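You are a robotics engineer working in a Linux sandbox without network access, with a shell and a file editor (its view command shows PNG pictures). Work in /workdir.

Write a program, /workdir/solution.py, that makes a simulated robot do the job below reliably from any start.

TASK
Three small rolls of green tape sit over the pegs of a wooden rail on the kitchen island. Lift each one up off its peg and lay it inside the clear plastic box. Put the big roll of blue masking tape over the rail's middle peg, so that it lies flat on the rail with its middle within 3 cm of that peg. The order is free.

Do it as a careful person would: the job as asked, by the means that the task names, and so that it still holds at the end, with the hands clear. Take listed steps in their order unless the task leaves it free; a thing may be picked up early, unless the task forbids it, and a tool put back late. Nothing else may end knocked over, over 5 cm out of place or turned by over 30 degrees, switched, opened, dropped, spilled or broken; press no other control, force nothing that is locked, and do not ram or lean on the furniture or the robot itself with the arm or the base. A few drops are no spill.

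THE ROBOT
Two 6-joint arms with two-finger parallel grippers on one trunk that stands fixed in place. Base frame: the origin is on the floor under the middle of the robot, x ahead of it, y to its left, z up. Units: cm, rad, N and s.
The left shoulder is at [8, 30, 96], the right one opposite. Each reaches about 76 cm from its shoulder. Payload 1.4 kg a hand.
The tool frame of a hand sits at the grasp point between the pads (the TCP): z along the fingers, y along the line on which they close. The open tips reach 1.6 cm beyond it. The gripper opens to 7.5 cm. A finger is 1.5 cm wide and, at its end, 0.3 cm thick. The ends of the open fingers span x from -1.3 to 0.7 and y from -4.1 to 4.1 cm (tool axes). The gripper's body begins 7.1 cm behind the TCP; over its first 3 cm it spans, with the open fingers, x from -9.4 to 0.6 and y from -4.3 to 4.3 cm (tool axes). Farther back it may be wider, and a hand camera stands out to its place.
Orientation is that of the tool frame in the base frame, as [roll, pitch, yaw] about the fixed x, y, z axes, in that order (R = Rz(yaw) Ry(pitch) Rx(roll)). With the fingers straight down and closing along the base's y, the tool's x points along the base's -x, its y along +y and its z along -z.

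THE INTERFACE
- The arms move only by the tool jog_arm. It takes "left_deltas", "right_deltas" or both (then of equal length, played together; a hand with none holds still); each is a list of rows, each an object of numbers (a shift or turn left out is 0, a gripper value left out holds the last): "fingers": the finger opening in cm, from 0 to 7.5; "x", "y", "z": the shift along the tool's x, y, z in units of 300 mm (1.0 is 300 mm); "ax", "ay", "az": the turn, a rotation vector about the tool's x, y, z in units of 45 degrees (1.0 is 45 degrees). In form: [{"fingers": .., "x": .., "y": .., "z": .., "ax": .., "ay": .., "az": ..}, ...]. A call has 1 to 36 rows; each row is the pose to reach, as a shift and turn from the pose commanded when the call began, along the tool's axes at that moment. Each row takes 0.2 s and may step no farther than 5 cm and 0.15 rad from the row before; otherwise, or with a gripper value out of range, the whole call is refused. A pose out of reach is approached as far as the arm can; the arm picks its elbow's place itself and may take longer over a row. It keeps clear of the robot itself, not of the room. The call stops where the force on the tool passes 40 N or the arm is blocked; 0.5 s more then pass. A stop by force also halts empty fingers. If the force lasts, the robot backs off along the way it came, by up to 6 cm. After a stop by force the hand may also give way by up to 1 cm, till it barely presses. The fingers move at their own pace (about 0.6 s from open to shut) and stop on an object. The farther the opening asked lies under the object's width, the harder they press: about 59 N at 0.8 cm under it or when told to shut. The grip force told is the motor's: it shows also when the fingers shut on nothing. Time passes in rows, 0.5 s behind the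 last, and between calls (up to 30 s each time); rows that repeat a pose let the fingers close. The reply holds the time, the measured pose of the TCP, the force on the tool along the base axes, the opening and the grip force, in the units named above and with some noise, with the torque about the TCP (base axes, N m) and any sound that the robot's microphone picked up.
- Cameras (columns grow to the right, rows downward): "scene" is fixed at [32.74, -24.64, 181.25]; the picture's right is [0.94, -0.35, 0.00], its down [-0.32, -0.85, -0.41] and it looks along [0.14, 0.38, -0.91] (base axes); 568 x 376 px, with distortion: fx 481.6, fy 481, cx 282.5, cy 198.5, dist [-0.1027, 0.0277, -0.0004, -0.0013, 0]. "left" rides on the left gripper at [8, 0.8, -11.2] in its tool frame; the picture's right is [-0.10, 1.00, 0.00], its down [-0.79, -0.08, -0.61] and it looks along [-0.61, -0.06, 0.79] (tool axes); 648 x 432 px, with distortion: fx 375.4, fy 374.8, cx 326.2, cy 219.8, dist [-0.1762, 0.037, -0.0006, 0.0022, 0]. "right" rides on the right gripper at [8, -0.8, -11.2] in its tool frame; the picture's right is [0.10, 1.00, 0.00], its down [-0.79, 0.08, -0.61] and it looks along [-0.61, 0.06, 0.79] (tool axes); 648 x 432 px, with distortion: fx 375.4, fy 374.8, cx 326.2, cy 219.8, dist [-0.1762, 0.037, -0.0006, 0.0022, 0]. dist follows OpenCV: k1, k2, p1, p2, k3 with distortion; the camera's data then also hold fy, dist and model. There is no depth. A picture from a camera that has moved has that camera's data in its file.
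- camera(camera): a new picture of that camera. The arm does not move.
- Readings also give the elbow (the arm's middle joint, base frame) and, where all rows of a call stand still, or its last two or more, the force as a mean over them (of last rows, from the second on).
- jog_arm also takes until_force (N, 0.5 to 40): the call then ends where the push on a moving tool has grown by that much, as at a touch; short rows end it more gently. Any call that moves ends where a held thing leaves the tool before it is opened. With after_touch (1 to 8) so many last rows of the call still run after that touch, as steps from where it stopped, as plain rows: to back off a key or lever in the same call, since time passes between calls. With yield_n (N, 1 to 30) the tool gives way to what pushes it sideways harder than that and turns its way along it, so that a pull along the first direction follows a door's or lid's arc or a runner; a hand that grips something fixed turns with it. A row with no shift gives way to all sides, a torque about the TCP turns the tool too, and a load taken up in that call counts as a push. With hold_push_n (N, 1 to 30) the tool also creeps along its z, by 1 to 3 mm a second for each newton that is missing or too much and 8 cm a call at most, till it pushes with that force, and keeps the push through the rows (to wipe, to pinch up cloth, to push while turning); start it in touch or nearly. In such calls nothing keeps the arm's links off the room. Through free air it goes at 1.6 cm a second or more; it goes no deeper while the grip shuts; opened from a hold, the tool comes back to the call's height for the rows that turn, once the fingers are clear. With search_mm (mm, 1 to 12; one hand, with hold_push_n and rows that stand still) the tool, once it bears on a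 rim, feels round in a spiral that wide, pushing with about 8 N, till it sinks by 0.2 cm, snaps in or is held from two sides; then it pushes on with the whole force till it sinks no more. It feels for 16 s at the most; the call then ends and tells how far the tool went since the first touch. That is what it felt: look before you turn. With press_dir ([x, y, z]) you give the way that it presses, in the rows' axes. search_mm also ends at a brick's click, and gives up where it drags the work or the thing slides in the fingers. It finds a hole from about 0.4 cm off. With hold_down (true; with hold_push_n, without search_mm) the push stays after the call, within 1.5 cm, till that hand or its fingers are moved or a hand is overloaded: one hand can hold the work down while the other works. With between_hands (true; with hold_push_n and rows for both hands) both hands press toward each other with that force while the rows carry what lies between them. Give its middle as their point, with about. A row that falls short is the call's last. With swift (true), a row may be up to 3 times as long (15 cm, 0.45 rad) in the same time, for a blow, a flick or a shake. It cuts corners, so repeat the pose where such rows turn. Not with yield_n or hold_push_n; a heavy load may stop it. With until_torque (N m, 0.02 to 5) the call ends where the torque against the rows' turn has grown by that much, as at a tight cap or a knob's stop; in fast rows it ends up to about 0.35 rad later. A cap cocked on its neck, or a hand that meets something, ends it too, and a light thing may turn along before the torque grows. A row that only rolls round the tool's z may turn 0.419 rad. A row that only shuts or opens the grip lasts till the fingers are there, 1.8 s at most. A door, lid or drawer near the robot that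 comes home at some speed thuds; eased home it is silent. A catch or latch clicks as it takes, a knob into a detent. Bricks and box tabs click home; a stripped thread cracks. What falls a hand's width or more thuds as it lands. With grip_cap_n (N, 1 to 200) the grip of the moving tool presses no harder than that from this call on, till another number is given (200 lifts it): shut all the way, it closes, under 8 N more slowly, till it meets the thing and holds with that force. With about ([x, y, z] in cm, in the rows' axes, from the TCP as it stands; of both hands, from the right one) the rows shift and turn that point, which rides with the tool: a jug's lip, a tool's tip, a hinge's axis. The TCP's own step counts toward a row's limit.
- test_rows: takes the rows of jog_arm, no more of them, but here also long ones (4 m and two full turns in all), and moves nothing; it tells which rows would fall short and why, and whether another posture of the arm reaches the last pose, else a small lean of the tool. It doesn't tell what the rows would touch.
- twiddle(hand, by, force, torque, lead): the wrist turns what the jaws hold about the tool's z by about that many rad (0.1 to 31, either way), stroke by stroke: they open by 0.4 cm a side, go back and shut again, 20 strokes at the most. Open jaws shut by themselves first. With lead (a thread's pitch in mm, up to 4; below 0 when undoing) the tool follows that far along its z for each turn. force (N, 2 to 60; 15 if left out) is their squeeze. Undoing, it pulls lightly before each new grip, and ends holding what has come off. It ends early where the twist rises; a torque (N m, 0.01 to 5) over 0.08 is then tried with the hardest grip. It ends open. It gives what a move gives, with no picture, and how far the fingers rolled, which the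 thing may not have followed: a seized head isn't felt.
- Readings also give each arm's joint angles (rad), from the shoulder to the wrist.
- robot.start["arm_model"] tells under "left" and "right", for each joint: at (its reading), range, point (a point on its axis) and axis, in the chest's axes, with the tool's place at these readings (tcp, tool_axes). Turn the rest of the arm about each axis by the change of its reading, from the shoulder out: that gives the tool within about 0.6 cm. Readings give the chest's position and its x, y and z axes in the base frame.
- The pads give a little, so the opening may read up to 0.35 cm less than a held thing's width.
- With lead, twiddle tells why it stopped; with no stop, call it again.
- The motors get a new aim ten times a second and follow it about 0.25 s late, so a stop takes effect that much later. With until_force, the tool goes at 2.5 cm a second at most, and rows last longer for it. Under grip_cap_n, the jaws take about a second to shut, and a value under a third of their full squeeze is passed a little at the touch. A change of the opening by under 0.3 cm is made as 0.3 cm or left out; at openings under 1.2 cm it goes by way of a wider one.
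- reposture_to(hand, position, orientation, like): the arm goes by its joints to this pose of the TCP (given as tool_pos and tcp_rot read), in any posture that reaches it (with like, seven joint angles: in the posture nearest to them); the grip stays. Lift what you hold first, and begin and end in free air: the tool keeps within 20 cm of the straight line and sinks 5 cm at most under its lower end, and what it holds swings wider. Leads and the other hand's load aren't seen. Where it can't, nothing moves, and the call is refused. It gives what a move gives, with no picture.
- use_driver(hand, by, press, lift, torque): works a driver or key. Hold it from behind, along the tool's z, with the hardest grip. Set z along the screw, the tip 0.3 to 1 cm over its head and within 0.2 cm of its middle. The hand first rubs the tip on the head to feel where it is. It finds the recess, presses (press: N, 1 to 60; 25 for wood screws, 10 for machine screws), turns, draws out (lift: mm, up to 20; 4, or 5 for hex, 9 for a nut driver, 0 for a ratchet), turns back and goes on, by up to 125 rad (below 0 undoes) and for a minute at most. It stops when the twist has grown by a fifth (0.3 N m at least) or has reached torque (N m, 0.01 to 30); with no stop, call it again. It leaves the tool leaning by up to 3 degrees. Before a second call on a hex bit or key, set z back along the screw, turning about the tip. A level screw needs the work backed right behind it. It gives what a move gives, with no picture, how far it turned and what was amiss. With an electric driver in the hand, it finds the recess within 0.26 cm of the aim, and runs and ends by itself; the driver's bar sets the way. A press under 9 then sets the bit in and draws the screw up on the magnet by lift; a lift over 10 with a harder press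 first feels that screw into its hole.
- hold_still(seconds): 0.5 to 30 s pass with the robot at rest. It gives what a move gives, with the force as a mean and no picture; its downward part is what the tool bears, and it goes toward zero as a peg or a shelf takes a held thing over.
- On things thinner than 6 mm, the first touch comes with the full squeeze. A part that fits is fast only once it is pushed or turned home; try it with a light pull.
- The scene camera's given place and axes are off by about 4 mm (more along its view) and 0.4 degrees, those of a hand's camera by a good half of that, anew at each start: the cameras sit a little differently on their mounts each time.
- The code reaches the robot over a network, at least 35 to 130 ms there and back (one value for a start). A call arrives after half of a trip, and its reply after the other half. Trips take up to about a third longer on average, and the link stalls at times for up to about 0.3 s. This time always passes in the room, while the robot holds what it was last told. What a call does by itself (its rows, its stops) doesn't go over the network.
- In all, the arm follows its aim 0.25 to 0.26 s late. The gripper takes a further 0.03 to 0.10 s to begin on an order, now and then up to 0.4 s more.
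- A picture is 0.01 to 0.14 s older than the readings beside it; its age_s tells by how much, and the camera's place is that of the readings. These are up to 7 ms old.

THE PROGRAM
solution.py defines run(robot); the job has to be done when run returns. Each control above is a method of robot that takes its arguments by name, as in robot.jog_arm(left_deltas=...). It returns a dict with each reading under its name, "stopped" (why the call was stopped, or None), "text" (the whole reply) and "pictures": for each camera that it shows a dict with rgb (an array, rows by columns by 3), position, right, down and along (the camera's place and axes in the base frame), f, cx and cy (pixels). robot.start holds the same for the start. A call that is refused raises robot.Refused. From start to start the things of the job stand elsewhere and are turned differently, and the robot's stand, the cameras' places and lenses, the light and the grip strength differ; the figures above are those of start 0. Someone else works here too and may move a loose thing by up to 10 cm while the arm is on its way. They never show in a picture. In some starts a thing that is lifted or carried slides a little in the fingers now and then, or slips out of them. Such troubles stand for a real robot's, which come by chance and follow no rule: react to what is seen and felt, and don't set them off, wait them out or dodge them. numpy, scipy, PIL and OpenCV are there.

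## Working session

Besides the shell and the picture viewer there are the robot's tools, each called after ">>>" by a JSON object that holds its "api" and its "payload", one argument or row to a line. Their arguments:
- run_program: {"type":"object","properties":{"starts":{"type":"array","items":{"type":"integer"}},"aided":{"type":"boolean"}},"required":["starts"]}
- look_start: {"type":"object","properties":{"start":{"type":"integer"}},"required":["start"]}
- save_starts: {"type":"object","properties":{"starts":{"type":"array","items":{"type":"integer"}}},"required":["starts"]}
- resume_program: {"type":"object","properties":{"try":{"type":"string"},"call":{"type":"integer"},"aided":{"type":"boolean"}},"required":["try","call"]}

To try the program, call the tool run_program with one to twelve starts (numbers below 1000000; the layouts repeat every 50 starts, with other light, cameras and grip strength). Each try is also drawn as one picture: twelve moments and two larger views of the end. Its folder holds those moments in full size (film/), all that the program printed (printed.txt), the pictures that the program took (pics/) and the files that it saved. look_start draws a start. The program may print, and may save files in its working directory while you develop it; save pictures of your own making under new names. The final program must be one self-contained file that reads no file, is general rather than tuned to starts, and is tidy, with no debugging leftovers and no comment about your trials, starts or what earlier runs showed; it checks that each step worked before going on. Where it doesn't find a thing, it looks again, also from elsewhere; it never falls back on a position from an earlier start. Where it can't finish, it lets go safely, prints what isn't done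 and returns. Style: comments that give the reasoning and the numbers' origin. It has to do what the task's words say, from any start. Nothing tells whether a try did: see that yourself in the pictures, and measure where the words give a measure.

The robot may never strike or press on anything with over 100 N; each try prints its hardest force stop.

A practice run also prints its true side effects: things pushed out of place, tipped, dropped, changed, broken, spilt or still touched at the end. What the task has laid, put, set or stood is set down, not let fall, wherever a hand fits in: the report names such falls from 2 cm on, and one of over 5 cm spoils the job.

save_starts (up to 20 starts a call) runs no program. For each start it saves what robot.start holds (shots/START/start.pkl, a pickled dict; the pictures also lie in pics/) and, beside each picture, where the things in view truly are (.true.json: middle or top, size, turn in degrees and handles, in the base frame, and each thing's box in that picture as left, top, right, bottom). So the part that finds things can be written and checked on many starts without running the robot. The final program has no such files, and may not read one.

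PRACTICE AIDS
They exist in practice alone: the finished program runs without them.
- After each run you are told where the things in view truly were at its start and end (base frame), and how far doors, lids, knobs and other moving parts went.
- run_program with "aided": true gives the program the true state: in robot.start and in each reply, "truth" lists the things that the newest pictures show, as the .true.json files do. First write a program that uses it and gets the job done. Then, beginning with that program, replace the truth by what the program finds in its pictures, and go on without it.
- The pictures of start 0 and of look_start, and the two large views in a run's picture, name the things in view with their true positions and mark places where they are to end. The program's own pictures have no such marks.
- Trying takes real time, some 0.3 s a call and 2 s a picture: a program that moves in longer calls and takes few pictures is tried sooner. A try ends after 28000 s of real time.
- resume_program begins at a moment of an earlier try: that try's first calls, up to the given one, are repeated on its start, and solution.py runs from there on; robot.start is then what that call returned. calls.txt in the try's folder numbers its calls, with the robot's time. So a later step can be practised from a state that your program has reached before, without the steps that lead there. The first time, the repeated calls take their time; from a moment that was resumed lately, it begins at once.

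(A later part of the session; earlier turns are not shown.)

>>> {"api": "run_program", "payload": {
  "starts": [210,211,212,213,214,215,216,217,218,219,220,221]
}}

```text
start 210: the program ran to its end; ended at 608 s after 261 calls; force stops 0; side effects: none; picture: runs/032_start210/film.png
truly, at the start (base frame, cm): insulating tape middle [62.0, 2.2, 93.5], turned -90.0 degrees; food box top [54.2, -26.7, 89.2], turned 174.0 degrees; insulating tape middle [62.0, -13.8, 93.5], turned -90.0 degrees; insulating tape middle [62.0, -5.8, 93.5], turned -90.0 degrees; masking tape roll middle [49.7, -4.5, 90.6], turned 99.0 degrees; dowelled rail middle [62.0, -5.8, 90.7], turned -90.0 degrees; food box middle [54.2, -26.7, 91.8], turned 174.0 degrees; soft-face mallet middle [50.5, -42.3, 90.6], turned 0.0 degrees; dowel 3 middle [62.0, -13.8, 93.8], slid to 0.0 (shut -0.1, open 1.5); dowel 2 middle [62.0, -5.8, 93.8], slid to 0.0 (shut -0.1, open 1.5); dowel 1 middle [62.0, 2.2, 93.8], slid to 0.0 (shut -0.1, open 1.5)
truly, at the end (base frame, cm): insulating tape middle [57.9, -26.9, 90.1], turned -16.0 degrees; food box top [54.2, -26.7, 89.2], turned 174.0 degrees; insulating tape middle [54.5, -26.6, 92.0], turned -86.0 degrees; insulating tape middle [50.7, -26.5, 90.1], turned 100.0 degrees; masking tape roll middle [61.6, -5.4, 94.4], turned 115.0 degrees; dowelled rail middle [62.0, -5.8, 90.7], turned -90.0 degrees; food box middle [54.2, -26.7, 91.8], turned 174.0 degrees; soft-face mallet middle [50.5, -42.3, 90.6], turned 0.0 degrees
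truly, parts that move: dowel 3 slides from -1 (shut) to 15 (open) mm: 0 at the start, 0 to 0 on the way, 0 at the end; dowel 2 slides from -1 (shut) to 15 (open) mm: 0 at the start, 0 to 0 on the way, 0 at the end; dowel 1 slides from -1 (shut) to 15 (open) mm: 0 at the start, 0 to 0 on the way, 0 at the end
Done.

start 211: the program ran to its end; ended at 686 s after 288 calls; force stops 0; side effects: none; picture: runs/032_start211/film.png
truly, at the start (base frame, cm): insulating tape middle [62.0, 5.4, 93.5], turned -90.0 degrees; food box top [44.4, -13.9, 89.2], turned -166.0 degrees; insulating tape middle [62.0, -10.6, 93.5], turned -90.0 degrees; insulating tape middle [62.0, -2.6, 93.5], turned -90.0 degrees; masking tape roll middle [45.4, 3.7, 90.6], turned 48.0 degrees; dowelled rail middle [62.0, -2.6, 90.7], turned -90.0 degrees; food box middle [44.4, -13.9, 91.8], turned -166.0 degrees; soft-face mallet middle [50.5, -39.1, 90.6], turned 0.0 degrees; dowel 3 middle [62.0, -10.6, 93.8], slid to 0.0 (shut -0.1, open 1.5); dowel 1 middle [62.0, 5.4, 93.8], slid to 0.0 (shut -0.1, open 1.5); dowel 2 middle [62.0, -2.6, 93.8], slid to 0.0 (shut -0.1, open 1.5)
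truly, at the end (base frame, cm): insulating tape middle [47.7, -13.0, 90.1], turned -54.0 degrees; food box top [44.4, -13.9, 89.2], turned -166.0 degrees; insulating tape middle [40.9, -14.6, 90.1], turned -14.0 degrees; insulating tape middle [44.6, -13.4, 92.0], turned -14.0 degrees; masking tape roll middle [62.2, -2.1, 94.4], turned 40.0 degrees; dowelled rail middle [62.0, -2.6, 90.7], turned -90.0 degrees; soft-face mallet middle [50.5, -39.1, 90.6], turned 0.0 degrees; food box middle [44.4, -13.9, 91.8], turned -166.0 degrees
truly, parts that move: dowel 3 slides from -1 (shut) to 15 (open) mm: 0 at the start, 0 to 0 on the way, 0 at the end; dowel 1 slides from -1 (shut) to 15 (open) mm: 0 at the start, 0 to 0 on the way, 0 at the end; dowel 2 slides from -1 (shut) to 15 (open) mm: 0 at the start, 0 to 0 on the way, 0 at the end
Looking again: the green roll isn't where it was expected.
Done.

start 212: the program ran to its end; ended at 657 s after 276 calls; force stops 0; side effects: none; picture: runs/032_start212/film.png
truly, at the start (base frame, cm): insulating tape middle [62.0, 4.1, 93.5], turned -90.0 degrees; food box top [46.4, -20.5, 89.2], turned 89.0 degrees; insulating tape middle [62.0, -11.9, 93.5], turned -90.0 degrees; insulating tape middle [62.0, -3.9, 93.5], turned -90.0 degrees; masking tape roll middle [44.4, 10.0, 90.6], turned -167.0 degrees; dowelled rail middle [62.0, -3.9, 90.7], turned -90.0 degrees; food box middle [46.4, -20.5, 91.8], turned 89.0 degrees; soft-face mallet middle [50.5, -40.4, 90.6], turned 0.0 degrees; dowel 3 middle [62.0, -11.9, 93.8], slid to 0.0 (shut -0.1, open 1.5); dowel 1 middle [62.0, 4.1, 93.8], slid to 0.0 (shut -0.1, open 1.5); dowel 2 middle [62.0, -3.9, 93.8], slid to 0.0 (shut -0.1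, open 1.5)
truly, at the end (base frame, cm): insulating tape middle [46.5, -16.7, 90.1], turned -93.0 degrees; food box top [46.5, -20.5, 89.2], turned 89.0 degrees; insulating tape middle [46.7, -20.6, 92.0], turned -134.0 degrees; insulating tape middle [46.6, -24.0, 90.1], turned -135.0 degrees; masking tape roll middle [62.0, -3.2, 94.4], turned 171.0 degrees; dowelled rail middle [62.0, -3.9, 90.7], turned -90.0 degrees; food box middle [46.5, -20.5, 91.8], turned 89.0 degrees; soft-face mallet middle [50.5, -40.4, 90.6], turned 0.0 degrees
truly, parts that move: dowel 3 slides from -1 (shut) to 15 (open) mm: 0 at the start, 0 to 0 on the way, 0 at the end; dowel 1 slides from -1 (shut) to 15 (open) mm: 0 at the start, 0 to 0 on the way, 0 at the end; dowel 2 slides from -1 (shut) to 15 (open) mm: 0 at the start, 0 to 0 on the way, 0 at the end
Looking again: the green roll isn't where it was expected.
Done.

start 213: the program ran to its end; ended at 654 s after 277 calls; force stops 0; side effects: none; picture: runs/032_start213/film.png
truly, at the start (base frame, cm): insulating tape middle [62.0, 27.8, 93.5], turned -90.0 degrees; food box top [46.1, 3.8, 89.2], turned -43.0 degrees; insulating tape middle [62.0, 11.8, 93.5], turned -90.0 degrees; insulating tape middle [62.0, 19.8, 93.5], turned -90.0 degrees; masking tape roll middle [48.9, 29.2, 90.6], turned -50.0 degrees; dowelled rail middle [62.0, 19.8, 90.7], turned -90.0 degrees; food box middle [46.1, 3.8, 91.8], turned -43.0 degrees; dowel 1 middle [62.0, 27.8, 93.8], slid to 0.0 (shut -0.1, open 1.5); soft-face mallet middle [50.5, -16.7, 90.6], turned 0.0 degrees; dowel 3 middle [62.0, 11.8, 93.8], slid to 0.0 (shut -0.1, open 1.5); near island cabinet top drawer middle [68.8, 14.8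, 76.4], slid to 0.0 (shut 0.0, open 46.0)
truly, at the end (base frame, cm): insulating tape middle [43.6, 6.4, 90.1], turned -24.0 degrees; food box top [46.2, 3.8, 89.2], turned -43.0 degrees; insulating tape middle [46.2, 3.7, 92.0], turned -76.0 degrees; insulating tape middle [49.0, 1.3, 90.1], turned -21.0 degrees; masking tape roll middle [62.7, 19.5, 94.4], turned -73.0 degrees; dowelled rail middle [62.0, 19.8, 90.7], turned -90.0 degrees; dowel 1 middle [62.0, 27.8, 93.8], slid to 0.0 (shut -0.1, open 1.5)
truly, parts that move: dowel 1 slides from -1 (shut) to 15 (open) mm: 0 at the start, 0 to 0 on the way, 0 at the end; dowel 3 slides from -1 (shut) to 15 (open) mm: 0 at the start, 0 to 0 on the way, 0 at the end; near island cabinet top drawer slides from 0 (shut) to 460 (open) mm: 0 at the start, 0 to 0 on the way, 0 at the end; dowel 2 slides from -1 (shut) to 15 (open) mm: 0 at the start, 0 to 0 on the way, 0 at the end
Looking again: the green roll isn't where it was expected.
Done.

start 214: the program ran to its end; ended at 771 s after 313 calls; force stops 0; side effects: none; picture: runs/032_start214/film.png
truly, at the start (base frame, cm): insulating tape middle [57.0, 5.3, 93.5], turned -90.0 degrees; food box top [40.5, -22.3, 89.2], turned -145.0 degrees; insulating tape middle [57.0, -10.7, 93.5], turned -90.0 degrees; insulating tape middle [57.0, -2.7, 93.5], turned -90.0 degrees; masking tape roll middle [44.0, -1.4, 90.6], turned 73.0 degrees; dowelled rail middle [57.0, -2.7, 90.7], turned -90.0 degrees; food box middle [40.5, -22.3, 91.8], turned -145.0 degrees; soft-face mallet middle [45.5, -39.2, 90.6], turned 0.0 degrees; dowel 1 middle [57.0, 5.3, 93.8], slid to 0.0 (shut -0.1, open 1.5); dowel 2 middle [57.0, -2.7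, 93.8], slid to 0.0 (shut -0.1, open 1.5)
truly, at the end (base frame, cm): insulating tape middle [37.5, -24.6, 90.1], turned 158.0 degrees; food box top [40.6, -22.3, 89.2], turned -145.0 degrees; insulating tape middle [40.8, -22.6, 92.0], turned -133.0 degrees; insulating tape middle [43.3, -20.5, 90.1], turned -175.0 degrees; masking tape roll middle [57.7, -2.7, 94.4], turned 96.0 degrees; dowelled rail middle [57.0, -2.7, 90.7], turned -90.0 degrees; food box middle [40.6, -22.3, 91.8], turned -145.0 degrees; soft-face mallet middle [45.5, -39.2, 90.6], turned 0.0 degrees
truly, parts that move: dowel 1 slides from -1 (shut) to 15 (open) mm: 0 at the start, 0 to 0 on the way, 0 at the end; dowel 2 slides from -1 (shut) to 15 (open) mm: 0 at the start, 0 to 0 on the way, 0 at the end; dowel 3 slides from -1 (shut) to 15 (open) mm: 0 at the start, 0 to 0 on the way, 0 at the end
Looking again: the roll has slipped out of the fingers.
Looking again: the roll has slipped out of the fingers.
Looking again: the green roll isn't where it was expected.
Done.

start 215: the program ran to its end; ended at 626 s after 276 calls; force stops 0; side effects: none; picture: runs/032_start215/film.png
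truly, at the start (base frame, cm): insulating tape middle [62.0, 28.6, 93.5], turned -90.0 degrees; food box top [43.6, 7.7, 89.2], turned -69.0 degrees; insulating tape middle [62.0, 12.6, 93.5], turned -90.0 degrees; insulating tape middle [62.0, 20.6, 93.5], turned -90.0 degrees; masking tape roll middle [50.3, 28.0, 90.6], turned -179.0 degrees; dowelled rail middle [62.0, 20.6, 90.7], turned -90.0 degrees; food box middle [43.6, 7.7, 91.8], turned -69.0 degrees; dowel 1 middle [62.0, 28.6, 93.8], slid to 0.0 (shut -0.1, open 1.5); soft-face mallet middle [50.5, -15.9, 90.6], turned 0.0 degrees; dowel 2 middle [62.0, 20.6, 93.8], slid to 0.0 (shut -0.1, open 1.5); dowel 3 middle [62.0, 12.6, 93.8], slid to 0.0 (shut -0.1, open 1.5)
truly, at the end (base frame, cm): insulating tape middle [45.1, 4.4, 90.1], turned -86.0 degrees; food box top [43.7, 7.7, 89.2], turned -70.0 degrees; insulating tape middle [43.9, 7.9, 92.0], turned -115.0 degrees; insulating tape middle [42.6, 11.1, 90.1], turned -38.0 degrees; masking tape roll middle [61.8, 19.9, 94.4], turned 164.0 degrees; dowelled rail middle [62.0, 20.6, 90.7], turned -90.0 degrees; dowel 1 middle [62.0, 28.6, 93.8], slid to 0.0 (shut -0.1, open 1.5); food box middle [43.7, 7.7, 91.8], turned -70.0 degrees
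truly, parts that move: dowel 1 slides from -1 (shut) to 15 (open) mm: 0 at the start, 0 to 0 on the way, 0 at the end; dowel 2 slides from -1 (shut) to 15 (open) mm: 0 at the start, 0 to 0 on the way, 0 at the end; dowel 3 slides from -1 (shut) to 15 (open) mm: 0 at the start, 0 to 0 on the way, 0 at the end; near island cabinet top drawer slides from 0 (shut) to 460 (open) mm: 0 at the start, 0 to 0 on the way, 0 at the end
Done.

start 216: the program ran to its end; ended at 627 s after 273 calls; force stops 0; side effects: none; picture: runs/032_start216/film.png
truly, at the start (base frame, cm): insulating tape middle [57.0, 23.0, 93.5], turned -90.0 degrees; food box top [44.3, -3.9, 89.2], turned -84.0 degrees; insulating tape middle [57.0, 7.0, 93.5], turned -90.0 degrees; insulating tape middle [57.0, 15.0, 93.5], turned -90.0 degrees; masking tape roll middle [36.9, 29.0, 90.6], turned 80.0 degrees; dowelled rail middle [57.0, 15.0, 90.7], turned -90.0 degrees; dowel 1 middle [57.0, 23.0, 93.8], slid to 0.0 (shut -0.1, open 1.5); dowel 3 middle [57.0, 7.0, 93.8], slid to 0.0 (shut -0.1, open 1.5); food box middle [44.3, -3.9, 91.8], turned -84.0 degrees; soft-face mallet middle [45.5, -21.5, 90.6], turned 0.0 degrees
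truly, at the end (base frame, cm): insulating tape middle [44.1, 0.0, 90.1], turned -40.0 degrees; food box top [44.4, -3.9, 89.2], turned -84.0 degrees; insulating tape middle [44.7, -3.6, 92.0], turned -99.0 degrees; insulating tape middle [45.0, -7.3, 90.1], turned -60.0 degrees; masking tape roll middle [56.5, 14.9, 94.4], turned 62.0 degrees; dowelled rail middle [57.0, 15.0, 90.7], turned -90.0 degrees; dowel 1 middle [57.0, 23.0, 93.8], slid to 0.0 (shut -0.1, open 1.5); soft-face mallet middle [45.5, -21.5, 90.6], turned 0.0 degrees
truly, parts that move: dowel 1 slides from -1 (shut) to 15 (open) mm: 0 at the start, 0 to 0 on the way, 0 at the end; dowel 3 slides from -1 (shut) to 15 (open) mm: 0 at the start, 0 to 0 on the way, 0 at the end; near island cabinet top drawer slides from 0 (shut) to 460 (open) mm: 0 at the start, 0 to 0 on the way, 0 at the end; dowel 2 slides from -1 (shut) to 15 (open) mm: 0 at the start, 0 to 0 on the way, 0 at the end
Looking again: the green roll isn't where it was expected.
Done.

start 217: the program ran to its end; ended at 653 s after 273 calls; force stops 0; side effects: none; picture: runs/032_start217/film.png
truly, at the start (base frame, cm): insulating tape middle [67.0, 24.5, 93.5], turned -90.0 degrees; food box top [50.8, 3.9, 89.2], turned -157.0 degrees; insulating tape middle [67.0, 8.5, 93.5], turned -90.0 degrees; insulating tape middle [67.0, 16.5, 93.5], turned -90.0 degrees; masking tape roll middle [56.4, 24.8, 90.6], turned -178.0 degrees; dowelled rail middle [67.0, 16.5, 90.7], turned -90.0 degrees; food box middle [50.8, 3.9, 91.8], turned -157.0 degrees; soft-face mallet middle [55.5, -20.0, 90.6], turned 0.0 degrees; dowel 1 middle [67.0, 24.5, 93.8], slid to 0.0 (shut -0.1, open 1.5); dowel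 2 middle [67.0, 16.5, 93.8], slid to 0.0 (shut -0.1, open 1.5); dowel 3 middle [67.0, 8.5, 93.8], slid to 0.0 (shut -0.1, open 1.5)
truly, at the end (base frame, cm): insulating tape middle [47.5, 2.1, 90.1], turned -122.0 degrees; food box top [50.9, 3.8, 89.2], turned -158.0 degrees; insulating tape middle [50.9, 3.3, 92.0], turned -88.0 degrees; insulating tape middle [54.2, 5.0, 90.1], turned -91.0 degrees; masking tape roll middle [66.7, 16.6, 94.4], turned 157.0 degrees; dowelled rail middle [67.0, 16.5, 90.7], turned -90.0 degrees
truly, parts that move: dowel 1 slides from -1 (shut) to 15 (open) mm: 0 at the start, 0 to 0 on the way, 0 at the end; dowel 2 slides from -1 (shut) to 15 (open) mm: 0 at the start, 0 to 0 on the way, 0 at the end; dowel 3 slides from -1 (shut) to 15 (open) mm: 0 at the start, 0 to 0 on the way, 0 at the end; near island cabinet top drawer slides from 0 (shut) to 460 (open) mm: 0 at the start, 0 to 0 on the way, 0 at the end
Done.

start 218: the program ran to its end; ended at 624 s after 277 calls; force stops 0; side effects: none; picture: runs/032_start218/film.png
truly, at the start (base frame, cm): insulating tape middle [62.0, 9.5, 93.5], turned -90.0 degrees; food box top [48.3, -10.7, 89.2], turned -86.0 degrees; insulating tape middle [62.0, -6.5, 93.5], turned -90.0 degrees; insulating tape middle [62.0, 1.5, 93.5], turned -90.0 degrees; masking tape roll middle [45.4, 10.1, 90.6], turned -115.0 degrees; dowelled rail middle [62.0, 1.5, 90.7], turned -90.0 degrees; food box middle [48.3, -10.7, 91.8], turned -86.0 degrees; soft-face mallet middle [50.5, -35.0, 90.6], turned 0.0 degrees; dowel 3 middle [62.0, -6.5, 93.8], slid to 0.0 (shut -0.1, open 1.5); dowel 1 middle [62.0, 9.5, 93.8], slid to 0.0 (shut -0.1, open 1.5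); dowel 2 middle [62.0, 1.5, 93.8], slid to 0.0 (shut -0.1, open 1.5)
truly, at the end (base frame, cm): insulating tape middle [48.3, -6.8, 90.1], turned -50.0 degrees; food box top [48.2, -10.4, 89.2], turned -87.0 degrees; insulating tape middle [48.6, -10.2, 92.0], turned -111.0 degrees; insulating tape middle [48.6, -14.0, 90.1], turned -105.0 degrees; masking tape roll middle [62.3, 1.5, 94.4], turned -94.0 degrees; dowelled rail middle [62.0, 1.5, 90.7], turned -90.0 degrees; soft-face mallet middle [50.5, -35.0, 90.6], turned 0.0 degrees; food box middle [48.2, -10.4, 91.8], turned -87.0 degrees
truly, parts that move: dowel 3 slides from -1 (shut) to 15 (open) mm: 0 at the start, 0 to 0 on the way, 0 at the end; dowel 1 slides from -1 (shut) to 15 (open) mm: 0 at the start, 0 to 0 on the way, 0 at the end; dowel 2 slides from -1 (shut) to 15 (open) mm: 0 at the start, 0 to 0 on the way, 0 at the end
Done.

start 219: the program ran to its end; ended at 645 s after 269 calls; force stops 0; side effects: none; picture: runs/032_start219/film.png
truly, at the start (base frame, cm): insulating tape middle [67.0, 34.9, 93.5], turned -90.0 degrees; food box top [49.7, 11.4, 89.2], turned 108.0 degrees; insulating tape middle [67.0, 18.9, 93.5], turned -90.0 degrees; insulating tape middle [67.0, 26.9, 93.5], turned -90.0 degrees; masking tape roll middle [56.1, 38.0, 90.6], turned 97.0 degrees; dowelled rail middle [67.0, 26.9, 90.7], turned -90.0 degrees; food box middle [49.7, 11.4, 91.8], turned 108.0 degrees; dowel 2 middle [67.0, 26.9, 93.8], slid to 0.0 (shut -0.1, open 1.5); dowel 1 middle [67.0, 34.9, 93.8], slid to 0.0 (shut -0.1, open 1.5); dowel 3 middle [67.0, 18.9, 93.8], slid to 0.0 (shut -0.1, open 1.5); soft-face mallet middle [55.5, -9.6, 90.6],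 turned 0.0 degrees
truly, at the end (base frame, cm): insulating tape middle [51.2, 7.9, 90.1], turned -93.0 degrees; food box top [49.8, 11.4, 89.2], turned 108.0 degrees; insulating tape middle [50.2, 11.4, 92.0], turned -99.0 degrees; insulating tape middle [48.8, 14.8, 90.1], turned -27.0 degrees; masking tape roll middle [66.9, 26.9, 94.4], turned 74.0 degrees; dowelled rail middle [67.0, 26.9, 90.7], turned -90.0 degrees; food box middle [49.8, 11.4, 91.8], turned 108.0 degrees
truly, parts that move: dowel 2 slides from -1 (shut) to 15 (open) mm: 0 at the start, 0 to 0 on the way, 0 at the end; dowel 1 slides from -1 (shut) to 15 (open) mm: 0 at the start, 0 to 0 on the way, 0 at the end; dowel 3 slides from -1 (shut) to 15 (open) mm: 0 at the start, 0 to 0 on the way, 0 at the end; near island cabinet top drawer slides from 0 (shut) to 460 (open) mm: 0 at the start, 0 to 0 on the way, 0 at the end
Done.

start 220: the program ran to its end; ended at 644 s after 267 calls; force stops 0; side effects: none; picture: runs/032_start220/film.png
truly, at the start (base frame, cm): insulating tape middle [62.0, 16.9, 93.5], turned -90.0 degrees; food box top [45.5, -3.5, 89.2], turned 130.0 degrees; insulating tape middle [62.0, 0.9, 93.5], turned -90.0 degrees; insulating tape middle [62.0, 8.9, 93.5], turned -90.0 degrees; masking tape roll middle [46.4, 16.4, 90.6], turned -127.0 degrees; dowelled rail middle [62.0, 8.9, 90.7], turned -90.0 degrees; soft-face mallet middle [50.5, -27.6, 90.6], turned 0.0 degrees; dowel 1 middle [62.0, 16.9, 93.8], slid to 0.0 (shut -0.1, open 1.5); food box middle [45.5, -3.5, 91.8], turned 130.0 degrees; dowel 2 middle [62.0, 8.9, 93.8], slid to 0.0 (shut -0.1, open 1.5); dowel 3 middle [62.0, 0.9, 93.8], slid to 0.0 (shut -0.1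, open 1.5)
truly, at the end (base frame, cm): insulating tape middle [43.3, -0.4, 90.1], turned -44.0 degrees; food box top [45.6, -3.5, 89.2], turned 130.0 degrees; insulating tape middle [46.1, -3.3, 92.0], turned -66.0 degrees; insulating tape middle [47.8, -6.0, 90.1], turned -59.0 degrees; masking tape roll middle [61.6, 8.1, 94.4], turned -141.0 degrees; dowelled rail middle [62.0, 8.9, 90.7], turned -90.0 degrees; soft-face mallet middle [50.5, -27.6, 90.6], turned 0.0 degrees
truly, parts that move: dowel 1 slides from -1 (shut) to 15 (open) mm: 0 at the start, 0 to 0 on the way, 0 at the end; dowel 2 slides from -1 (shut) to 15 (open) mm: 0 at the start, 0 to 0 on the way, 0 at the end; dowel 3 slides from -1 (shut) to 15 (open) mm: 0 at the start, 0 to 0 on the way, 0 at the end
Done.

start 221: the program ran to its end; ended at 629 s after 268 calls; force stops 0; side effects: none; picture: runs/032_start221/film.png
truly, at the start (base frame, cm): insulating tape middle [62.0, 22.6, 93.5], turned -90.0 degrees; food box top [45.2, -1.5, 89.2], turned -117.0 degrees; insulating tape middle [62.0, 6.6, 93.5], turned -90.0 degrees; insulating tape middle [62.0, 14.6, 93.5], turned -90.0 degrees; masking tape roll middle [48.2, 26.0, 90.6], turned -116.0 degrees; dowelled rail middle [62.0, 14.6, 90.7], turned -90.0 degrees; soft-face mallet middle [50.5, -21.9, 90.6], turned 0.0 degrees; dowel 1 middle [62.0, 22.6, 93.8], slid to 0.0 (shut -0.1, open 1.5); food box middle [45.2, -1.5, 91.8], turned -117.0 degrees; dowel 2 middle [62.0, 14.6, 93.8], slid to 0.0 (shut -0.1, open 1.5); dowel 3 middle [62.0, 6.6, 93.8], slid to 0.0 (shut -0.1, open 1.5)
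truly, at the end (base frame, cm): insulating tape middle [47.1, 1.9, 90.1], turned -59.0 degrees; food box top [45.3, -1.5, 89.2], turned -117.0 degrees; insulating tape middle [45.5, -1.4, 92.0], turned -104.0 degrees; insulating tape middle [44.0, -4.7, 90.1], turned -100.0 degrees; masking tape roll middle [62.3, 14.3, 94.4], turned -137.0 degrees; dowelled rail middle [62.0, 14.6, 90.7], turned -90.0 degrees
truly, parts that move: dowel 1 slides from -1 (shut) to 15 (open) mm: 0 at the start, 0 to 0 on the way, 0 at the end; dowel 2 slides from -1 (shut) to 15 (open) mm: 0 at the start, 0 to 0 on the way, 0 at the end; dowel 3 slides from -1 (shut) to 15 (open) mm: 0 at the start, 0 to 0 on the way, 0 at the end
Done.
```

```bash
cd /workdir && python3 dev/anom.py 032 | grep -v "hold \[.*gap" | cut -c1-200
```

```text
032_start210 la50:2.5 rw25:0.8 ra50:2.4 rw20:1.0 ra45:0.9 rw30:0.2 rB45:0.7
       #108 after release [12.79 1.69 -5.17] 0.95
032_start211 ra60:2.8 rw15:0.3 T( where it was expected)#51 rw30:0.7 ra45:1.4 rw20:0.7 ra50:1.1 rw35:0.2 rB40:1.0
       #51 confirm [ 49.55 -28. 89.82] [0. 0. 0.] [0. 0.] 0.00
       #77 box seen [ 0.32 0.85 -0.46] -2.82 0.62
032_start212 la50:1.0 rw20:0.0 la60:1.5 rw25:0.5 ra40:0.7 rw25:0.0 T( where it was expected)#203 rw30:0.2 rB40:0.9
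       #203 confirm [54.39 -6.75 89.91] [ 5.86 -0.99 0.11] [-0.01 -0. ] 0.90
032_start213 la45:1.2 lw25:0.7 T( where it was expected)#49 lw15:0.6 la45:1.6 lw20:1.1 la45:0.6 lw30:0.2 lB40:0.2
       #39 after release [ 9.75 -4.69 -5.3 ] 0.82
       #49 confirm [52.73 15.59 89.82] [0. 0. 0.] [0. 0.] 0.00
       #70 box seen [-0.26 0.01 0.07] -0.62 0.58
       #73 box seen [-0.27 0.1 -0.03] -0.91 0.50
       #149 box seen [-0.08 0.07 0.02] -0.19 0.54
       #152 box seen [-0.03 0.04 -0.07] 0.25 0.58
       #225 box seen [0. 0. 0.] 0.00 0.00
       #226 box from above [0.02 0.02 0.12] 0.99
       #229 box seen [0. 0. 0.] 0.00 0.00
       #230 box from above [-0.03 -0.04 -0.18] 0.99
032_start214 la45:1.4 rw30:0.7 la50:1.7 T(ped out of the fingers)#99 la50:1.7 T(ped out of the fingers)#117 ra45:1.7 rw20:0.4 T( where it was expected)#163 rw25:0.6 ra35:0.9 rw35:0.2 rB40:0.3
       #24 lay miss [ 1.11 0.01 -0.02] lag [ 0.86 -0.49 1.72]
       #163 confirm [ 50.79 -29.6 89.76] [0. 0. 0.] [0. 0.] 0.00
032_start215 la40:1.5 lw25:0.2 la45:2.0 lw25:0.9 la40:1.0 lw25:0.1 lB40:0.1
       #116 after release [ 7.44 -5.63 -4.4 ] 0.93
032_start216 la35:0.9 lw15:0.6 la35:1.1 lw20:0.8 la40:0.4 lw30:0.1 T( where it was expected)#190 lw30:0.1 lB35:0.1
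       #106 after release [10.17 -7.16 -4.58] 0.94
       #190 confirm [46.67 11.55 89.79] [0. 0. 0.] [0. 0.] 0.00
032_start217 la55:1.5 lw30:0.7 la50:2.6 lw25:1.3 la55:1.6 lw35:0.1 lB40:1.0
032_start218 la45:2.5 lw25:2.4 ra60:3.0 rw25:0.8 ra60:1.6 rw35:0.1 lB40:1.1
       #80 after release [13.69 0.8 -4.24] 0.84
032_start219 la50:1.4 lw25:0.2 la50:1.5 lw25:0.5 la50:0.7 lw25:0.0 lB45:0.5
032_start220 la45:1.4 lw25:0.9 la50:2.7 rw25:0.4 la50:1.2 lw35:0.2 lB45:0.5
032_start221 la45:0.8 lw25:0.3 la45:1.0 lw30:0.5 la50:0.6 lw35:0.1 lB45:0.5
       #112 after release [10.74 -5.59 -5.28] 0.95
```

>>> {"api": "run_program", "payload": {
  "starts": [222,223,224,225,226,227,228,229,230,231,232,233]
}}

```text
start 222: the program ran to its end; ended at 617 s after 267 calls; force stops 0; side effects: none; picture: runs/033_start222/film.png
truly, at the start (base frame, cm): insulating tape middle [62.0, -5.6, 93.5], turned -90.0 degrees; food box top [50.8, -31.4, 89.2], turned 99.0 degrees; insulating tape middle [62.0, -21.6, 93.5], turned -90.0 degrees; insulating tape middle [62.0, -13.6, 93.5], turned -90.0 degrees; masking tape roll middle [44.8, -10.6, 90.6], turned 6.0 degrees; dowelled rail middle [62.0, -13.6, 90.7], turned -90.0 degrees; food box middle [50.8, -31.4, 91.8], turned 99.0 degrees; dowel 3 middle [62.0, -21.6, 93.8], slid to 0.0 (shut -0.1, open 1.5); soft-face mallet middle [50.5, -50.1, 90.6], turned 0.0 degrees; dowel 2 middle [62.0, -13.6, 93.8], slid to 0.0 (shut -0.1, open 1.5); dowel 1 middle [62.0, -5.6, 93.8], slid to 0.0 (shut -0.1, open 1.5)
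truly, at the end (base frame, cm): insulating tape middle [51.7, -34.8, 90.1], turned -131.0 degrees; food box top [50.9, -31.3, 89.2], turned 98.0 degrees; insulating tape middle [50.4, -27.8, 90.1], turned -106.0 degrees; insulating tape middle [51.4, -31.5, 92.0], turned -121.0 degrees; masking tape roll middle [62.1, -12.8, 94.4], turned 19.0 degrees; dowelled rail middle [62.0, -13.6, 90.7], turned -90.0 degrees; food box middle [50.9, -31.3, 91.8], turned 98.0 degrees; soft-face mallet middle [50.5, -50.1, 90.6], turned 0.0 degrees
truly, parts that move: dowel 3 slides from -1 (shut) to 15 (open) mm: 0 at the start, 0 to 0 on the way, 0 at the end; dowel 2 slides from -1 (shut) to 15 (open) mm: 0 at the start, 0 to 0 on the way, 0 at the end; dowel 1 slides from -1 (shut) to 15 (open) mm: 0 at the start, 0 to 0 on the way, 0 at the end
Done.

start 223: the program ran to its end; ended at 715 s after 320 calls; force stops 0; side effects: none; picture: runs/033_start223/film.png
truly, at the start (base frame, cm): insulating tape middle [62.0, 37.1, 93.5], turned -90.0 degrees; food box top [46.5, 16.4, 89.2], turned -12.0 degrees; insulating tape middle [62.0, 21.1, 93.5], turned -90.0 degrees; insulating tape middle [62.0, 29.1, 93.5], turned -90.0 degrees; masking tape roll middle [50.0, 31.2, 90.6], turned -83.0 degrees; dowelled rail middle [62.0, 29.1, 90.7], turned -90.0 degrees; food box middle [46.5, 16.4, 91.8], turned -12.0 degrees; dowel 2 middle [62.0, 29.1, 93.8], slid to 0.0 (shut -0.1, open 1.5); dowel 1 middle [62.0, 37.1, 93.8], slid to 0.0 (shut -0.1, open 1.5); dowel 3 middle [62.0, 21.1, 93.8], slid to 0.0 (shut -0.1, open 1.5); soft-face mallet middle [50.5, -7.4, 90.6], turned 0.0 degrees; near island cabinet top drawer middle [68.8, 19.8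, 76.4], slid to 0.0 (shut 0.0, open 46.0)
truly, at the end (base frame, cm): insulating tape middle [50.3, 15.8, 90.1], turned -95.0 degrees; food box top [46.5, 16.4, 89.2], turned -12.0 degrees; insulating tape middle [47.0, 16.4, 92.0], turned -141.0 degrees; insulating tape middle [43.2, 17.1, 90.1], turned -148.0 degrees; masking tape roll middle [62.1, 29.4, 94.4], turned -76.0 degrees; dowelled rail middle [62.0, 29.1, 90.7], turned -90.0 degrees; food box middle [46.5, 16.4, 91.8], turned -12.0 degrees; dowel 1 middle [62.0, 37.1, 93.8], slid to 0.0 (shut -0.1, open 1.5); dowel 2 middle [62.0, 29.1, 93.8], slid to 0.0 (shut -0.1, open 1.5)
truly, parts that move: dowel 2 slides from -1 (shut) to 15 (open) mm: 0 at the start, 0 to 0 on the way, 0 at the end; dowel 1 slides from -1 (shut) to 15 (open) mm: 0 at the start, 0 to 0 on the way, 0 at the end; dowel 3 slides from -1 (shut) to 15 (open) mm: 0 at the start, 0 to 0 on the way, 0 at the end; near island cabinet top drawer slides from 0 (shut) to 460 (open) mm: 0 at the start, 0 to 0 on the way, 0 at the end
Looking again: the box isn't where it was expected.
Done.

start 224: the program ran to its end; ended at 766 s after 321 calls; force stops 0; side effects: none; picture: runs/033_start224/film.png
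truly, at the start (base frame, cm): insulating tape middle [62.0, 17.8, 93.5], turned -90.0 degrees; food box top [43.0, -6.1, 89.2], turned -92.0 degrees; insulating tape middle [62.0, 1.8, 93.5], turned -90.0 degrees; insulating tape middle [62.0, 9.8, 93.5], turned -90.0 degrees; masking tape roll middle [42.6, 14.9, 90.6], turned -48.0 degrees; dowelled rail middle [62.0, 9.8, 90.7], turned -90.0 degrees; soft-face mallet middle [50.5, -26.7, 90.6], turned 0.0 degrees; food box middle [43.0, -6.1, 91.8], turned -92.0 degrees; dowel 1 middle [62.0, 17.8, 93.8], slid to 0.0 (shut -0.1, open 1.5); dowel 2 middle [62.0, 9.8, 93.8], slid to 0.0 (shut -0.1, open 1.5); dowel 3 middle [62.0, 1.8, 93.8], slid to 0.0 (shut -0.1, open 1.5)
truly, at the end (base frame, cm): insulating tape middle [43.4, -2.7, 90.1], turned -39.0 degrees; food box top [43.2, -6.2, 89.2], turned -93.0 degrees; insulating tape middle [43.3, -9.8, 90.1], turned -158.0 degrees; insulating tape middle [43.6, -6.3, 92.0], turned -95.0 degrees; masking tape roll middle [62.4, 9.8, 94.4], turned -59.0 degrees; dowelled rail middle [62.0, 9.8, 90.7], turned -90.0 degrees; soft-face mallet middle [50.5, -26.7, 90.6], turned 0.0 degrees; food box middle [43.2, -6.2, 91.8], turned -93.0 degrees
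truly, parts that move: dowel 1 slides from -1 (shut) to 15 (open) mm: 0 at the start, 0 to 0 on the way, 0 at the end; dowel 2 slides from -1 (shut) to 15 (open) mm: 0 at the start, 0 to 0 on the way, 0 at the end; dowel 3 slides from -1 (shut) to 15 (open) mm: 0 at the start, 0 to 0 on the way, 0 at the end
Looking again: the green roll isn't where it was expected.
Done.

start 225: the program ran to its end; ended at 636 s after 271 calls; force stops 0; side effects: none; picture: runs/033_start225/film.png
truly, at the start (base frame, cm): insulating tape middle [62.0, -0.1, 93.5], turned -90.0 degrees; food box top [45.1, -23.0, 89.2], turned 112.0 degrees; insulating tape middle [62.0, -16.1, 93.5], turned -90.0 degrees; insulating tape middle [62.0, -8.1, 93.5], turned -90.0 degrees; masking tape roll middle [47.1, -2.6, 90.6], turned 76.0 degrees; dowelled rail middle [62.0, -8.1, 90.7], turned -90.0 degrees; food box middle [45.1, -23.0, 91.8], turned 112.0 degrees; soft-face mallet middle [50.5, -44.6, 90.6], turned 0.0 degrees; dowel 3 middle [62.0, -16.1, 93.8], slid to 0.0 (shut -0.1, open 1.5); dowel 2 middle [62.0, -8.1, 93.8], slid to 0.0 (shut -0.1, open 1.5); near island cabinet top drawer middle [68.8, 14.8, 76.4], slid to 0.0 (shut 0.0, open 46.0); dowel 1 middle [62.0, -0.1, 93.8], slid to 0.0 (shut -0.1, open 1.5)
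truly, at the end (base frame, cm): insulating tape middle [44.2, -19.4, 90.1], turned -108.0 degrees; food box top [45.3, -22.9, 89.2], turned 112.0 degrees; insulating tape middle [46.7, -26.2, 90.1], turned -120.0 degrees; insulating tape middle [45.5, -22.8, 92.0], turned -86.0 degrees; masking tape roll middle [61.7, -7.0, 94.4], turned 80.0 degrees; dowelled rail middle [62.0, -8.1, 90.7], turned -90.0 degrees; food box middle [45.3, -22.9, 91.8], turned 112.0 degrees; soft-face mallet middle [50.5, -44.6, 90.6], turned 0.0 degrees
truly, parts that move: dowel 3 slides from -1 (shut) to 15 (open) mm: 0 at the start, 0 to 0 on the way, 0 at the end; dowel 2 slides from -1 (shut) to 15 (open) mm: 0 at the start, 0 to 0 on the way, 0 at the end; near island cabinet top drawer slides from 0 (shut) to 460 (open) mm: 0 at the start, 0 to 0 on the way, 0 at the end; dowel 1 slides from -1 (shut) to 15 (open) mm: 0 at the start, 0 to 0 on the way, 0 at the end
Done.

start 226: the program ran to its end; ended at 656 s after 271 calls; force stops 0; side effects: none; picture: runs/033_start226/film.png
truly, at the start (base frame, cm): insulating tape middle [62.0, 3.5, 93.5], turned -90.0 degrees; food box top [49.6, -21.3, 89.2], turned 109.0 degrees; insulating tape middle [62.0, -12.5, 93.5], turned -90.0 degrees; insulating tape middle [62.0, -4.5, 93.5], turned -90.0 degrees; masking tape roll middle [46.4, -0.1, 90.6], turned 80.0 degrees; dowelled rail middle [62.0, -4.5, 90.7], turned -90.0 degrees; food box middle [49.6, -21.3, 91.8], turned 109.0 degrees; soft-face mallet middle [50.5, -41.0, 90.6], turned 0.0 degrees; dowel 3 middle [62.0, -12.5, 93.8], slid to 0.0 (shut -0.1, open 1.5); dowel 2 middle [62.0, -4.5, 93.8], slid to 0.0 (shut -0.1, open 1.5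); dowel 1 middle [62.0, 3.5, 93.8], slid to 0.0 (shut -0.1, open 1.5); near island cabinet top drawer middle [68.8, 9.8, 76.4], slid to 0.0 (shut 0.0, open 46.0)
truly, at the end (base frame, cm): insulating tape middle [48.3, -17.8, 90.1], turned -87.0 degrees; food box top [49.6, -21.3, 89.2], turned 109.0 degrees; insulating tape middle [49.7, -21.1, 92.0], turned -80.0 degrees; insulating tape middle [51.0, -24.4, 90.1], turned -59.0 degrees; masking tape roll middle [61.4, -3.5, 94.4], turned 79.0 degrees; dowelled rail middle [62.0, -4.5, 90.7], turned -90.0 degrees; food box middle [49.6, -21.3, 91.8], turned 109.0 degrees; soft-face mallet middle [50.5, -41.0, 90.6], turned 0.0 degrees
truly, parts that move: dowel 3 slides from -1 (shut) to 15 (open) mm: 0 at the start, 0 to 0 on the way, 0 at the end; dowel 2 slides from -1 (shut) to 15 (open) mm: 0 at the start, 0 to 0 on the way, 0 at the end; dowel 1 slides from -1 (shut) to 15 (open) mm: 0 at the start, 0 to 0 on the way, 0 at the end; near island cabinet top drawer slides from 0 (shut) to 460 (open) mm: 0 at the start, 0 to 0 on the way, 0 at the end
Looking again: the green roll isn't where it was expected.
Done.

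start 227: the program ran to its end; ended at 682 s after 283 calls; force stops 0; side effects: none; picture: runs/033_start227/film.png
truly, at the start (base frame, cm): insulating tape middle [62.0, 21.4, 93.5], turned -90.0 degrees; food box top [46.3, -4.2, 89.2], turned 46.0 degrees; insulating tape middle [62.0, 5.4, 93.5], turned -90.0 degrees; insulating tape middle [62.0, 13.4, 93.5], turned -90.0 degrees; masking tape roll middle [45.7, 17.5, 90.6], turned -129.0 degrees; dowelled rail middle [62.0, 13.4, 90.7], turned -90.0 degrees; food box middle [46.3, -4.2, 91.8], turned 46.0 degrees; soft-face mallet middle [50.6, -23.7, 90.6], turned 3.0 degrees; dowel 1 middle [62.0, 21.4, 93.8], slid to 0.0 (shut -0.1, open 1.5); dowel 2 middle [62.0, 13.4, 93.8], slid to 0.0 (shut -0.1, open 1.5); dowel 3 middle [62.0, 5.4, 93.8], slid to 0.0 (shut -0.1, open 1.5)
truly, at the end (base frame, cm): insulating tape middle [43.8, -7.1, 90.1], turned -116.0 degrees; food box top [46.4, -4.3, 89.2], turned 46.0 degrees; insulating tape middle [46.5, -4.6, 92.0], turned -113.0 degrees; insulating tape middle [48.8, -1.9, 90.1], turned -128.0 degrees; masking tape roll middle [61.7, 13.0, 94.4], turned -152.0 degrees; dowelled rail middle [62.0, 13.4, 90.7], turned -90.0 degrees; soft-face mallet middle [50.6, -23.7, 90.6], turned 3.0 degrees
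truly, parts that move: dowel 1 slides from -1 (shut) to 15 (open) mm: 0 at the start, 0 to 0 on the way, 0 at the end; dowel 2 slides from -1 (shut) to 15 (open) mm: 0 at the start, 0 to 0 on the way, 0 at the end; dowel 3 slides from -1 (shut) to 15 (open) mm: 0 at the start, 0 to 0 on the way, 0 at the end; near island cabinet top drawer slides from 0 (shut) to 460 (open) mm: 0 at the start, 0 to 0 on the way, 0 at the end
Looking again: the green roll isn't where it was expected.
Done.

start 228: the program ran to its end; ended at 625 s after 258 calls; force stops 0; side effects: none; picture: runs/033_start228/film.png
truly, at the start (base frame, cm): insulating tape middle [57.0, 24.8, 93.5], turned -90.0 degrees; food box top [42.0, -1.9, 89.2], turned -107.0 degrees; insulating tape middle [57.0, 8.8, 93.5], turned -90.0 degrees; insulating tape middle [57.0, 16.8, 93.5], turned -90.0 degrees; masking tape roll middle [39.7, 25.5, 90.6], turned -82.0 degrees; dowelled rail middle [57.0, 16.8, 90.7], turned -90.0 degrees; dowel 1 middle [57.0, 24.8, 93.8], slid to 0.0 (shut -0.1, open 1.5); dowel 3 middle [57.0, 8.8, 93.8], slid to 0.0 (shut -0.1, open 1.5); food box middle [42.0, -1.9, 91.8], turned -107.0 degrees; soft-face mallet middle [45.5, -19.7, 90.6], turned 0.0 degrees
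truly, at the end (base frame, cm): insulating tape middle [41.3, -5.2, 90.1], turned -29.0 degrees; food box top [42.1, -2.0, 89.2], turned -107.0 degrees; insulating tape middle [43.3, 1.6, 90.1], turned -40.0 degrees; insulating tape middle [42.5, -1.7, 92.0], turned -66.0 degrees; masking tape roll middle [57.3, 17.1, 94.4], turned -99.0 degrees; dowelled rail middle [57.0, 16.8, 90.7], turned -90.0 degrees; dowel 1 middle [57.0, 24.8, 93.8], slid to 0.0 (shut -0.1, open 1.5); soft-face mallet middle [45.5, -19.7, 90.6], turned 0.0 degrees
truly, parts that move: dowel 1 slides from -1 (shut) to 15 (open) mm: 0 at the start, 0 to 0 on the way, 0 at the end; dowel 3 slides from -1 (shut) to 15 (open) mm: 0 at the start, 0 to 0 on the way, 0 at the end; dowel 2 slides from -1 (shut) to 15 (open) mm: 0 at the start, 0 to 0 on the way, 0 at the end
Looking again: the green roll isn't where it was expected.
Done.

start 229: the program ran to its end; ended at 691 s after 284 calls; force stops 0; side effects: none; picture: runs/033_start229/film.png
truly, at the start (base frame, cm): insulating tape middle [62.0, 10.2, 93.5], turned -90.0 degrees; food box top [45.9, -14.1, 89.2], turned 106.0 degrees; insulating tape middle [62.0, -5.8, 93.5], turned -90.0 degrees; insulating tape middle [62.0, 2.2, 93.5], turned -90.0 degrees; masking tape roll middle [47.0, 6.8, 90.6], turned -131.0 degrees; dowelled rail middle [62.0, 2.2, 90.7], turned -90.0 degrees; food box middle [45.9, -14.1, 91.8], turned 106.0 degrees; soft-face mallet middle [50.5, -34.3, 90.6], turned 0.0 degrees; dowel 1 middle [62.0, 10.2, 93.8], slid to 0.0 (shut -0.1, open 1.5); dowel 3 middle [62.0, -5.8, 93.8], slid to 0.0 (shut -0.1, open 1.5); dowel 2 middle [62.0, 2.2, 93.8], slid to 0.0 (shut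 -0.1, open 1.5)
truly, at the end (base frame, cm): insulating tape middle [45.2, -10.6, 90.1], turned -48.0 degrees; food box top [45.9, -14.1, 89.2], turned 106.0 degrees; insulating tape middle [46.9, -17.5, 90.1], turned -143.0 degrees; insulating tape middle [46.2, -14.2, 92.0], turned -72.0 degrees; masking tape roll middle [61.9, 1.9, 94.4], turned -151.0 degrees; dowelled rail middle [62.0, 2.2, 90.7], turned -90.0 degrees; soft-face mallet middle [50.5, -34.3, 90.6], turned 0.0 degrees; food box middle [45.9, -14.1, 91.8], turned 106.0 degrees
truly, parts that move: dowel 1 slides from -1 (shut) to 15 (open) mm: 0 at the start, 0 to 0 on the way, 0 at the end; dowel 3 slides from -1 (shut) to 15 (open) mm: 0 at the start, 0 to 0 on the way, 0 at the end; dowel 2 slides from -1 (shut) to 15 (open) mm: 0 at the start, 0 to 0 on the way, 0 at the end
Looking again: the green roll is harder to reach than it seemed.
Done.

start 230: the program ran to its end; ended at 605 s after 256 calls; force stops 0; side effects: none; picture: runs/033_start230/film.png
truly, at the start (base frame, cm): insulating tape middle [57.0, 16.9, 93.5], turned -90.0 degrees; food box top [43.0, -10.1, 89.2], turned -47.0 degrees; insulating tape middle [57.0, 0.9, 93.5], turned -90.0 degrees; insulating tape middle [57.0, 8.9, 93.5], turned -90.0 degrees; masking tape roll middle [39.5, 18.3, 90.6], turned -64.0 degrees; dowelled rail middle [57.0, 8.9, 90.7], turned -90.0 degrees; dowel 1 middle [57.0, 16.9, 93.8], slid to 0.0 (shut -0.1, open 1.5); dowel 2 middle [57.0, 8.9, 93.8], slid to 0.0 (shut -0.1, open 1.5); soft-face mallet middle [45.5, -27.6, 90.6], turned 0.0 degrees; dowel 3 middle [57.0, 0.9, 93.8], slid to 0.0 (shut -0.1, open 1.5); food box middle [43.0, -10.1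, 91.8], turned -47.0 degrees
truly, at the end (base frame, cm): insulating tape middle [45.7, -12.6, 90.1], turned -100.0 degrees; food box top [43.2, -10.0, 89.2], turned -48.0 degrees; insulating tape middle [43.5, -9.9, 92.0], turned -102.0 degrees; insulating tape middle [41.0, -7.2, 90.1], turned -44.0 degrees; masking tape roll middle [56.9, 8.5, 94.4], turned -82.0 degrees; dowelled rail middle [57.0, 8.9, 90.7], turned -90.0 degrees; soft-face mallet middle [45.5, -27.6, 90.6], turned 0.0 degrees; food box middle [43.2, -10.0, 91.8], turned -48.0 degrees; dowel 1 middle [57.0, 16.9, 93.8], slid to 0.0 (shut -0.1, open 1.5)
truly, parts that move: dowel 1 slides from -1 (shut) to 15 (open) mm: 0 at the start, 0 to 0 on the way, 0 at the end; dowel 2 slides from -1 (shut) to 15 (open) mm: 0 at the start, 0 to 0 on the way, 0 at the end; dowel 3 slides from -1 (shut) to 15 (open) mm: 0 at the start, 0 to 0 on the way, 0 at the end; near island cabinet top drawer slides from 0 (shut) to 460 (open) mm: 0 at the start, 0 to 0 on the way, 0 at the end
Done.

start 231: the program ran to its end; ended at 673 s after 282 calls; force stops 0; side effects: none; picture: runs/033_start231/film.png
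truly, at the start (base frame, cm): insulating tape middle [67.0, 33.6, 93.5], turned -90.0 degrees; food box top [50.1, 8.5, 89.2], turned -33.0 degrees; insulating tape middle [67.0, 17.6, 93.5], turned -90.0 degrees; insulating tape middle [67.0, 25.6, 93.5], turned -90.0 degrees; masking tape roll middle [57.0, 38.8, 90.6], turned 99.0 degrees; dowelled rail middle [67.0, 25.6, 90.7], turned -90.0 degrees; food box middle [50.1, 8.5, 91.8], turned -33.0 degrees; dowel 1 middle [67.0, 33.6, 93.8], slid to 0.0 (shut -0.1, open 1.5); dowel 2 middle [67.0, 25.6, 93.8], slid to 0.0 (shut -0.1, open 1.5); dowel 3 middle [67.0, 17.6, 93.8], slid to 0.0 (shut -0.1, open 1.5); soft-face mallet middle [55.5, -10.9, 90.6], turned 0.0 degrees
truly, at the end (base frame, cm): insulating tape middle [50.5, 8.8, 92.0], turned -58.0 degrees; food box top [50.1, 8.5, 89.2], turned -33.0 degrees; insulating tape middle [53.3, 6.6, 90.1], turned -67.0 degrees; insulating tape middle [47.3, 10.5, 90.1], turned -57.0 degrees; masking tape roll middle [67.2, 25.5, 94.4], turned 108.0 degrees; dowelled rail middle [67.0, 25.6, 90.7], turned -90.0 degrees
truly, parts that move: dowel 1 slides from -1 (shut) to 15 (open) mm: 0 at the start, 0 to 0 on the way, 0 at the end; dowel 2 slides from -1 (shut) to 15 (open) mm: 0 at the start, 0 to 0 on the way, 0 at the end; dowel 3 slides from -1 (shut) to 15 (open) mm: 0 at the start, 0 to 0 on the way, 0 at the end
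Looking again: the green roll isn't where it was expected.
Done.

start 232: the program ran to its end; ended at 606 s after 271 calls; force stops 0; side effects: none; picture: runs/033_start232/film.png
truly, at the start (base frame, cm): insulating tape middle [57.0, 15.0, 93.5], turned -90.0 degrees; food box top [42.5, -14.0, 89.2], turned 88.0 degrees; insulating tape middle [57.0, -1.0, 93.5], turned -90.0 degrees; insulating tape middle [57.0, 7.0, 93.5], turned -90.0 degrees; masking tape roll middle [38.0, 9.0, 90.6], turned 120.0 degrees; dowelled rail middle [57.0, 7.0, 90.7], turned -90.0 degrees; dowel 1 middle [57.0, 15.0, 93.8], slid to 0.0 (shut -0.1, open 1.5); dowel 2 middle [57.0, 7.0, 93.8], slid to 0.0 (shut -0.1, open 1.5); soft-face mallet middle [45.5, -29.5, 90.6], turned 0.0 degrees; food box middle [42.5, -14.0, 91.8], turned 88.0 degrees; dowel 3 middle [57.0, -1.0, 93.8], slid to 0.0 (shut -0.1, open 1.5)
truly, at the end (base frame, cm): insulating tape middle [42.6, -17.8, 90.1], turned -147.0 degrees; food box top [42.6, -14.0, 89.2], turned 89.0 degrees; insulating tape middle [43.0, -14.2, 92.0], turned -138.0 degrees; insulating tape middle [43.0, -10.5, 90.1], turned -161.0 degrees; masking tape roll middle [57.7, 6.8, 94.4], turned 133.0 degrees; dowelled rail middle [57.0, 7.0, 90.7], turned -90.0 degrees; soft-face mallet middle [45.5, -29.5, 90.6], turned 0.0 degrees; food box middle [42.6, -14.0, 91.8], turned 89.0 degrees
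truly, parts that move: dowel 1 slides from -1 (shut) to 15 (open) mm: 0 at the start, 0 to 0 on the way, 0 at the end; dowel 2 slides from -1 (shut) to 15 (open) mm: 0 at the start, 0 to 0 on the way, 0 at the end; dowel 3 slides from -1 (shut) to 15 (open) mm: 0 at the start, 0 to 0 on the way, 0 at the end
Done.

start 233: the program ran to its end; ended at 674 s after 281 calls; force stops 0; side effects: none; picture: runs/033_start233/film.png
truly, at the start (base frame, cm): insulating tape middle [62.0, 24.3, 93.5], turned -90.0 degrees; food box top [45.7, 0.1, 89.2], turned 56.0 degrees; insulating tape middle [62.0, 8.3, 93.5], turned -90.0 degrees; insulating tape middle [62.0, 16.3, 93.5], turned -90.0 degrees; masking tape roll middle [50.9, 25.7, 90.6], turned -83.0 degrees; dowelled rail middle [62.0, 16.3, 90.7], turned -90.0 degrees; soft-face mallet middle [50.5, -20.2, 90.6], turned 0.0 degrees; dowel 1 middle [62.0, 24.3, 93.8], slid to 0.0 (shut -0.1, open 1.5); food box middle [45.7, 0.1, 91.8], turned 56.0 degrees; dowel 2 middle [62.0, 16.3, 93.8], slid to 0.0 (shut -0.1, open 1.5); dowel 3 middle [62.0, 8.3, 93.8], slid to 0.0 (shut -0.1, open 1.5)
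truly, at the end (base frame, cm): insulating tape middle [48.1, 2.9, 90.1], turned -44.0 degrees; food box top [45.8, 0.0, 89.2], turned 56.0 degrees; insulating tape middle [46.2, -0.1, 92.0], turned -117.0 degrees; insulating tape middle [44.0, -3.0, 90.1], turned -132.0 degrees; masking tape roll middle [61.8, 16.5, 94.4], turned -80.0 degrees; dowelled rail middle [62.0, 16.3, 90.7], turned -90.0 degrees; dowel 1 middle [62.0, 24.3, 93.8], slid to 0.0 (shut -0.1, open 1.5)
truly, parts that move: dowel 1 slides from -1 (shut) to 15 (open) mm: 0 at the start, 0 to 0 on the way, 0 at the end; dowel 2 slides from -1 (shut) to 15 (open) mm: 0 at the start, 0 to 0 on the way, 0 at the end; dowel 3 slides from -1 (shut) to 15 (open) mm: 0 at the start, 0 to 0 on the way, 0 at the end
Looking again: the roll has slipped out of the fingers.
Done.
```

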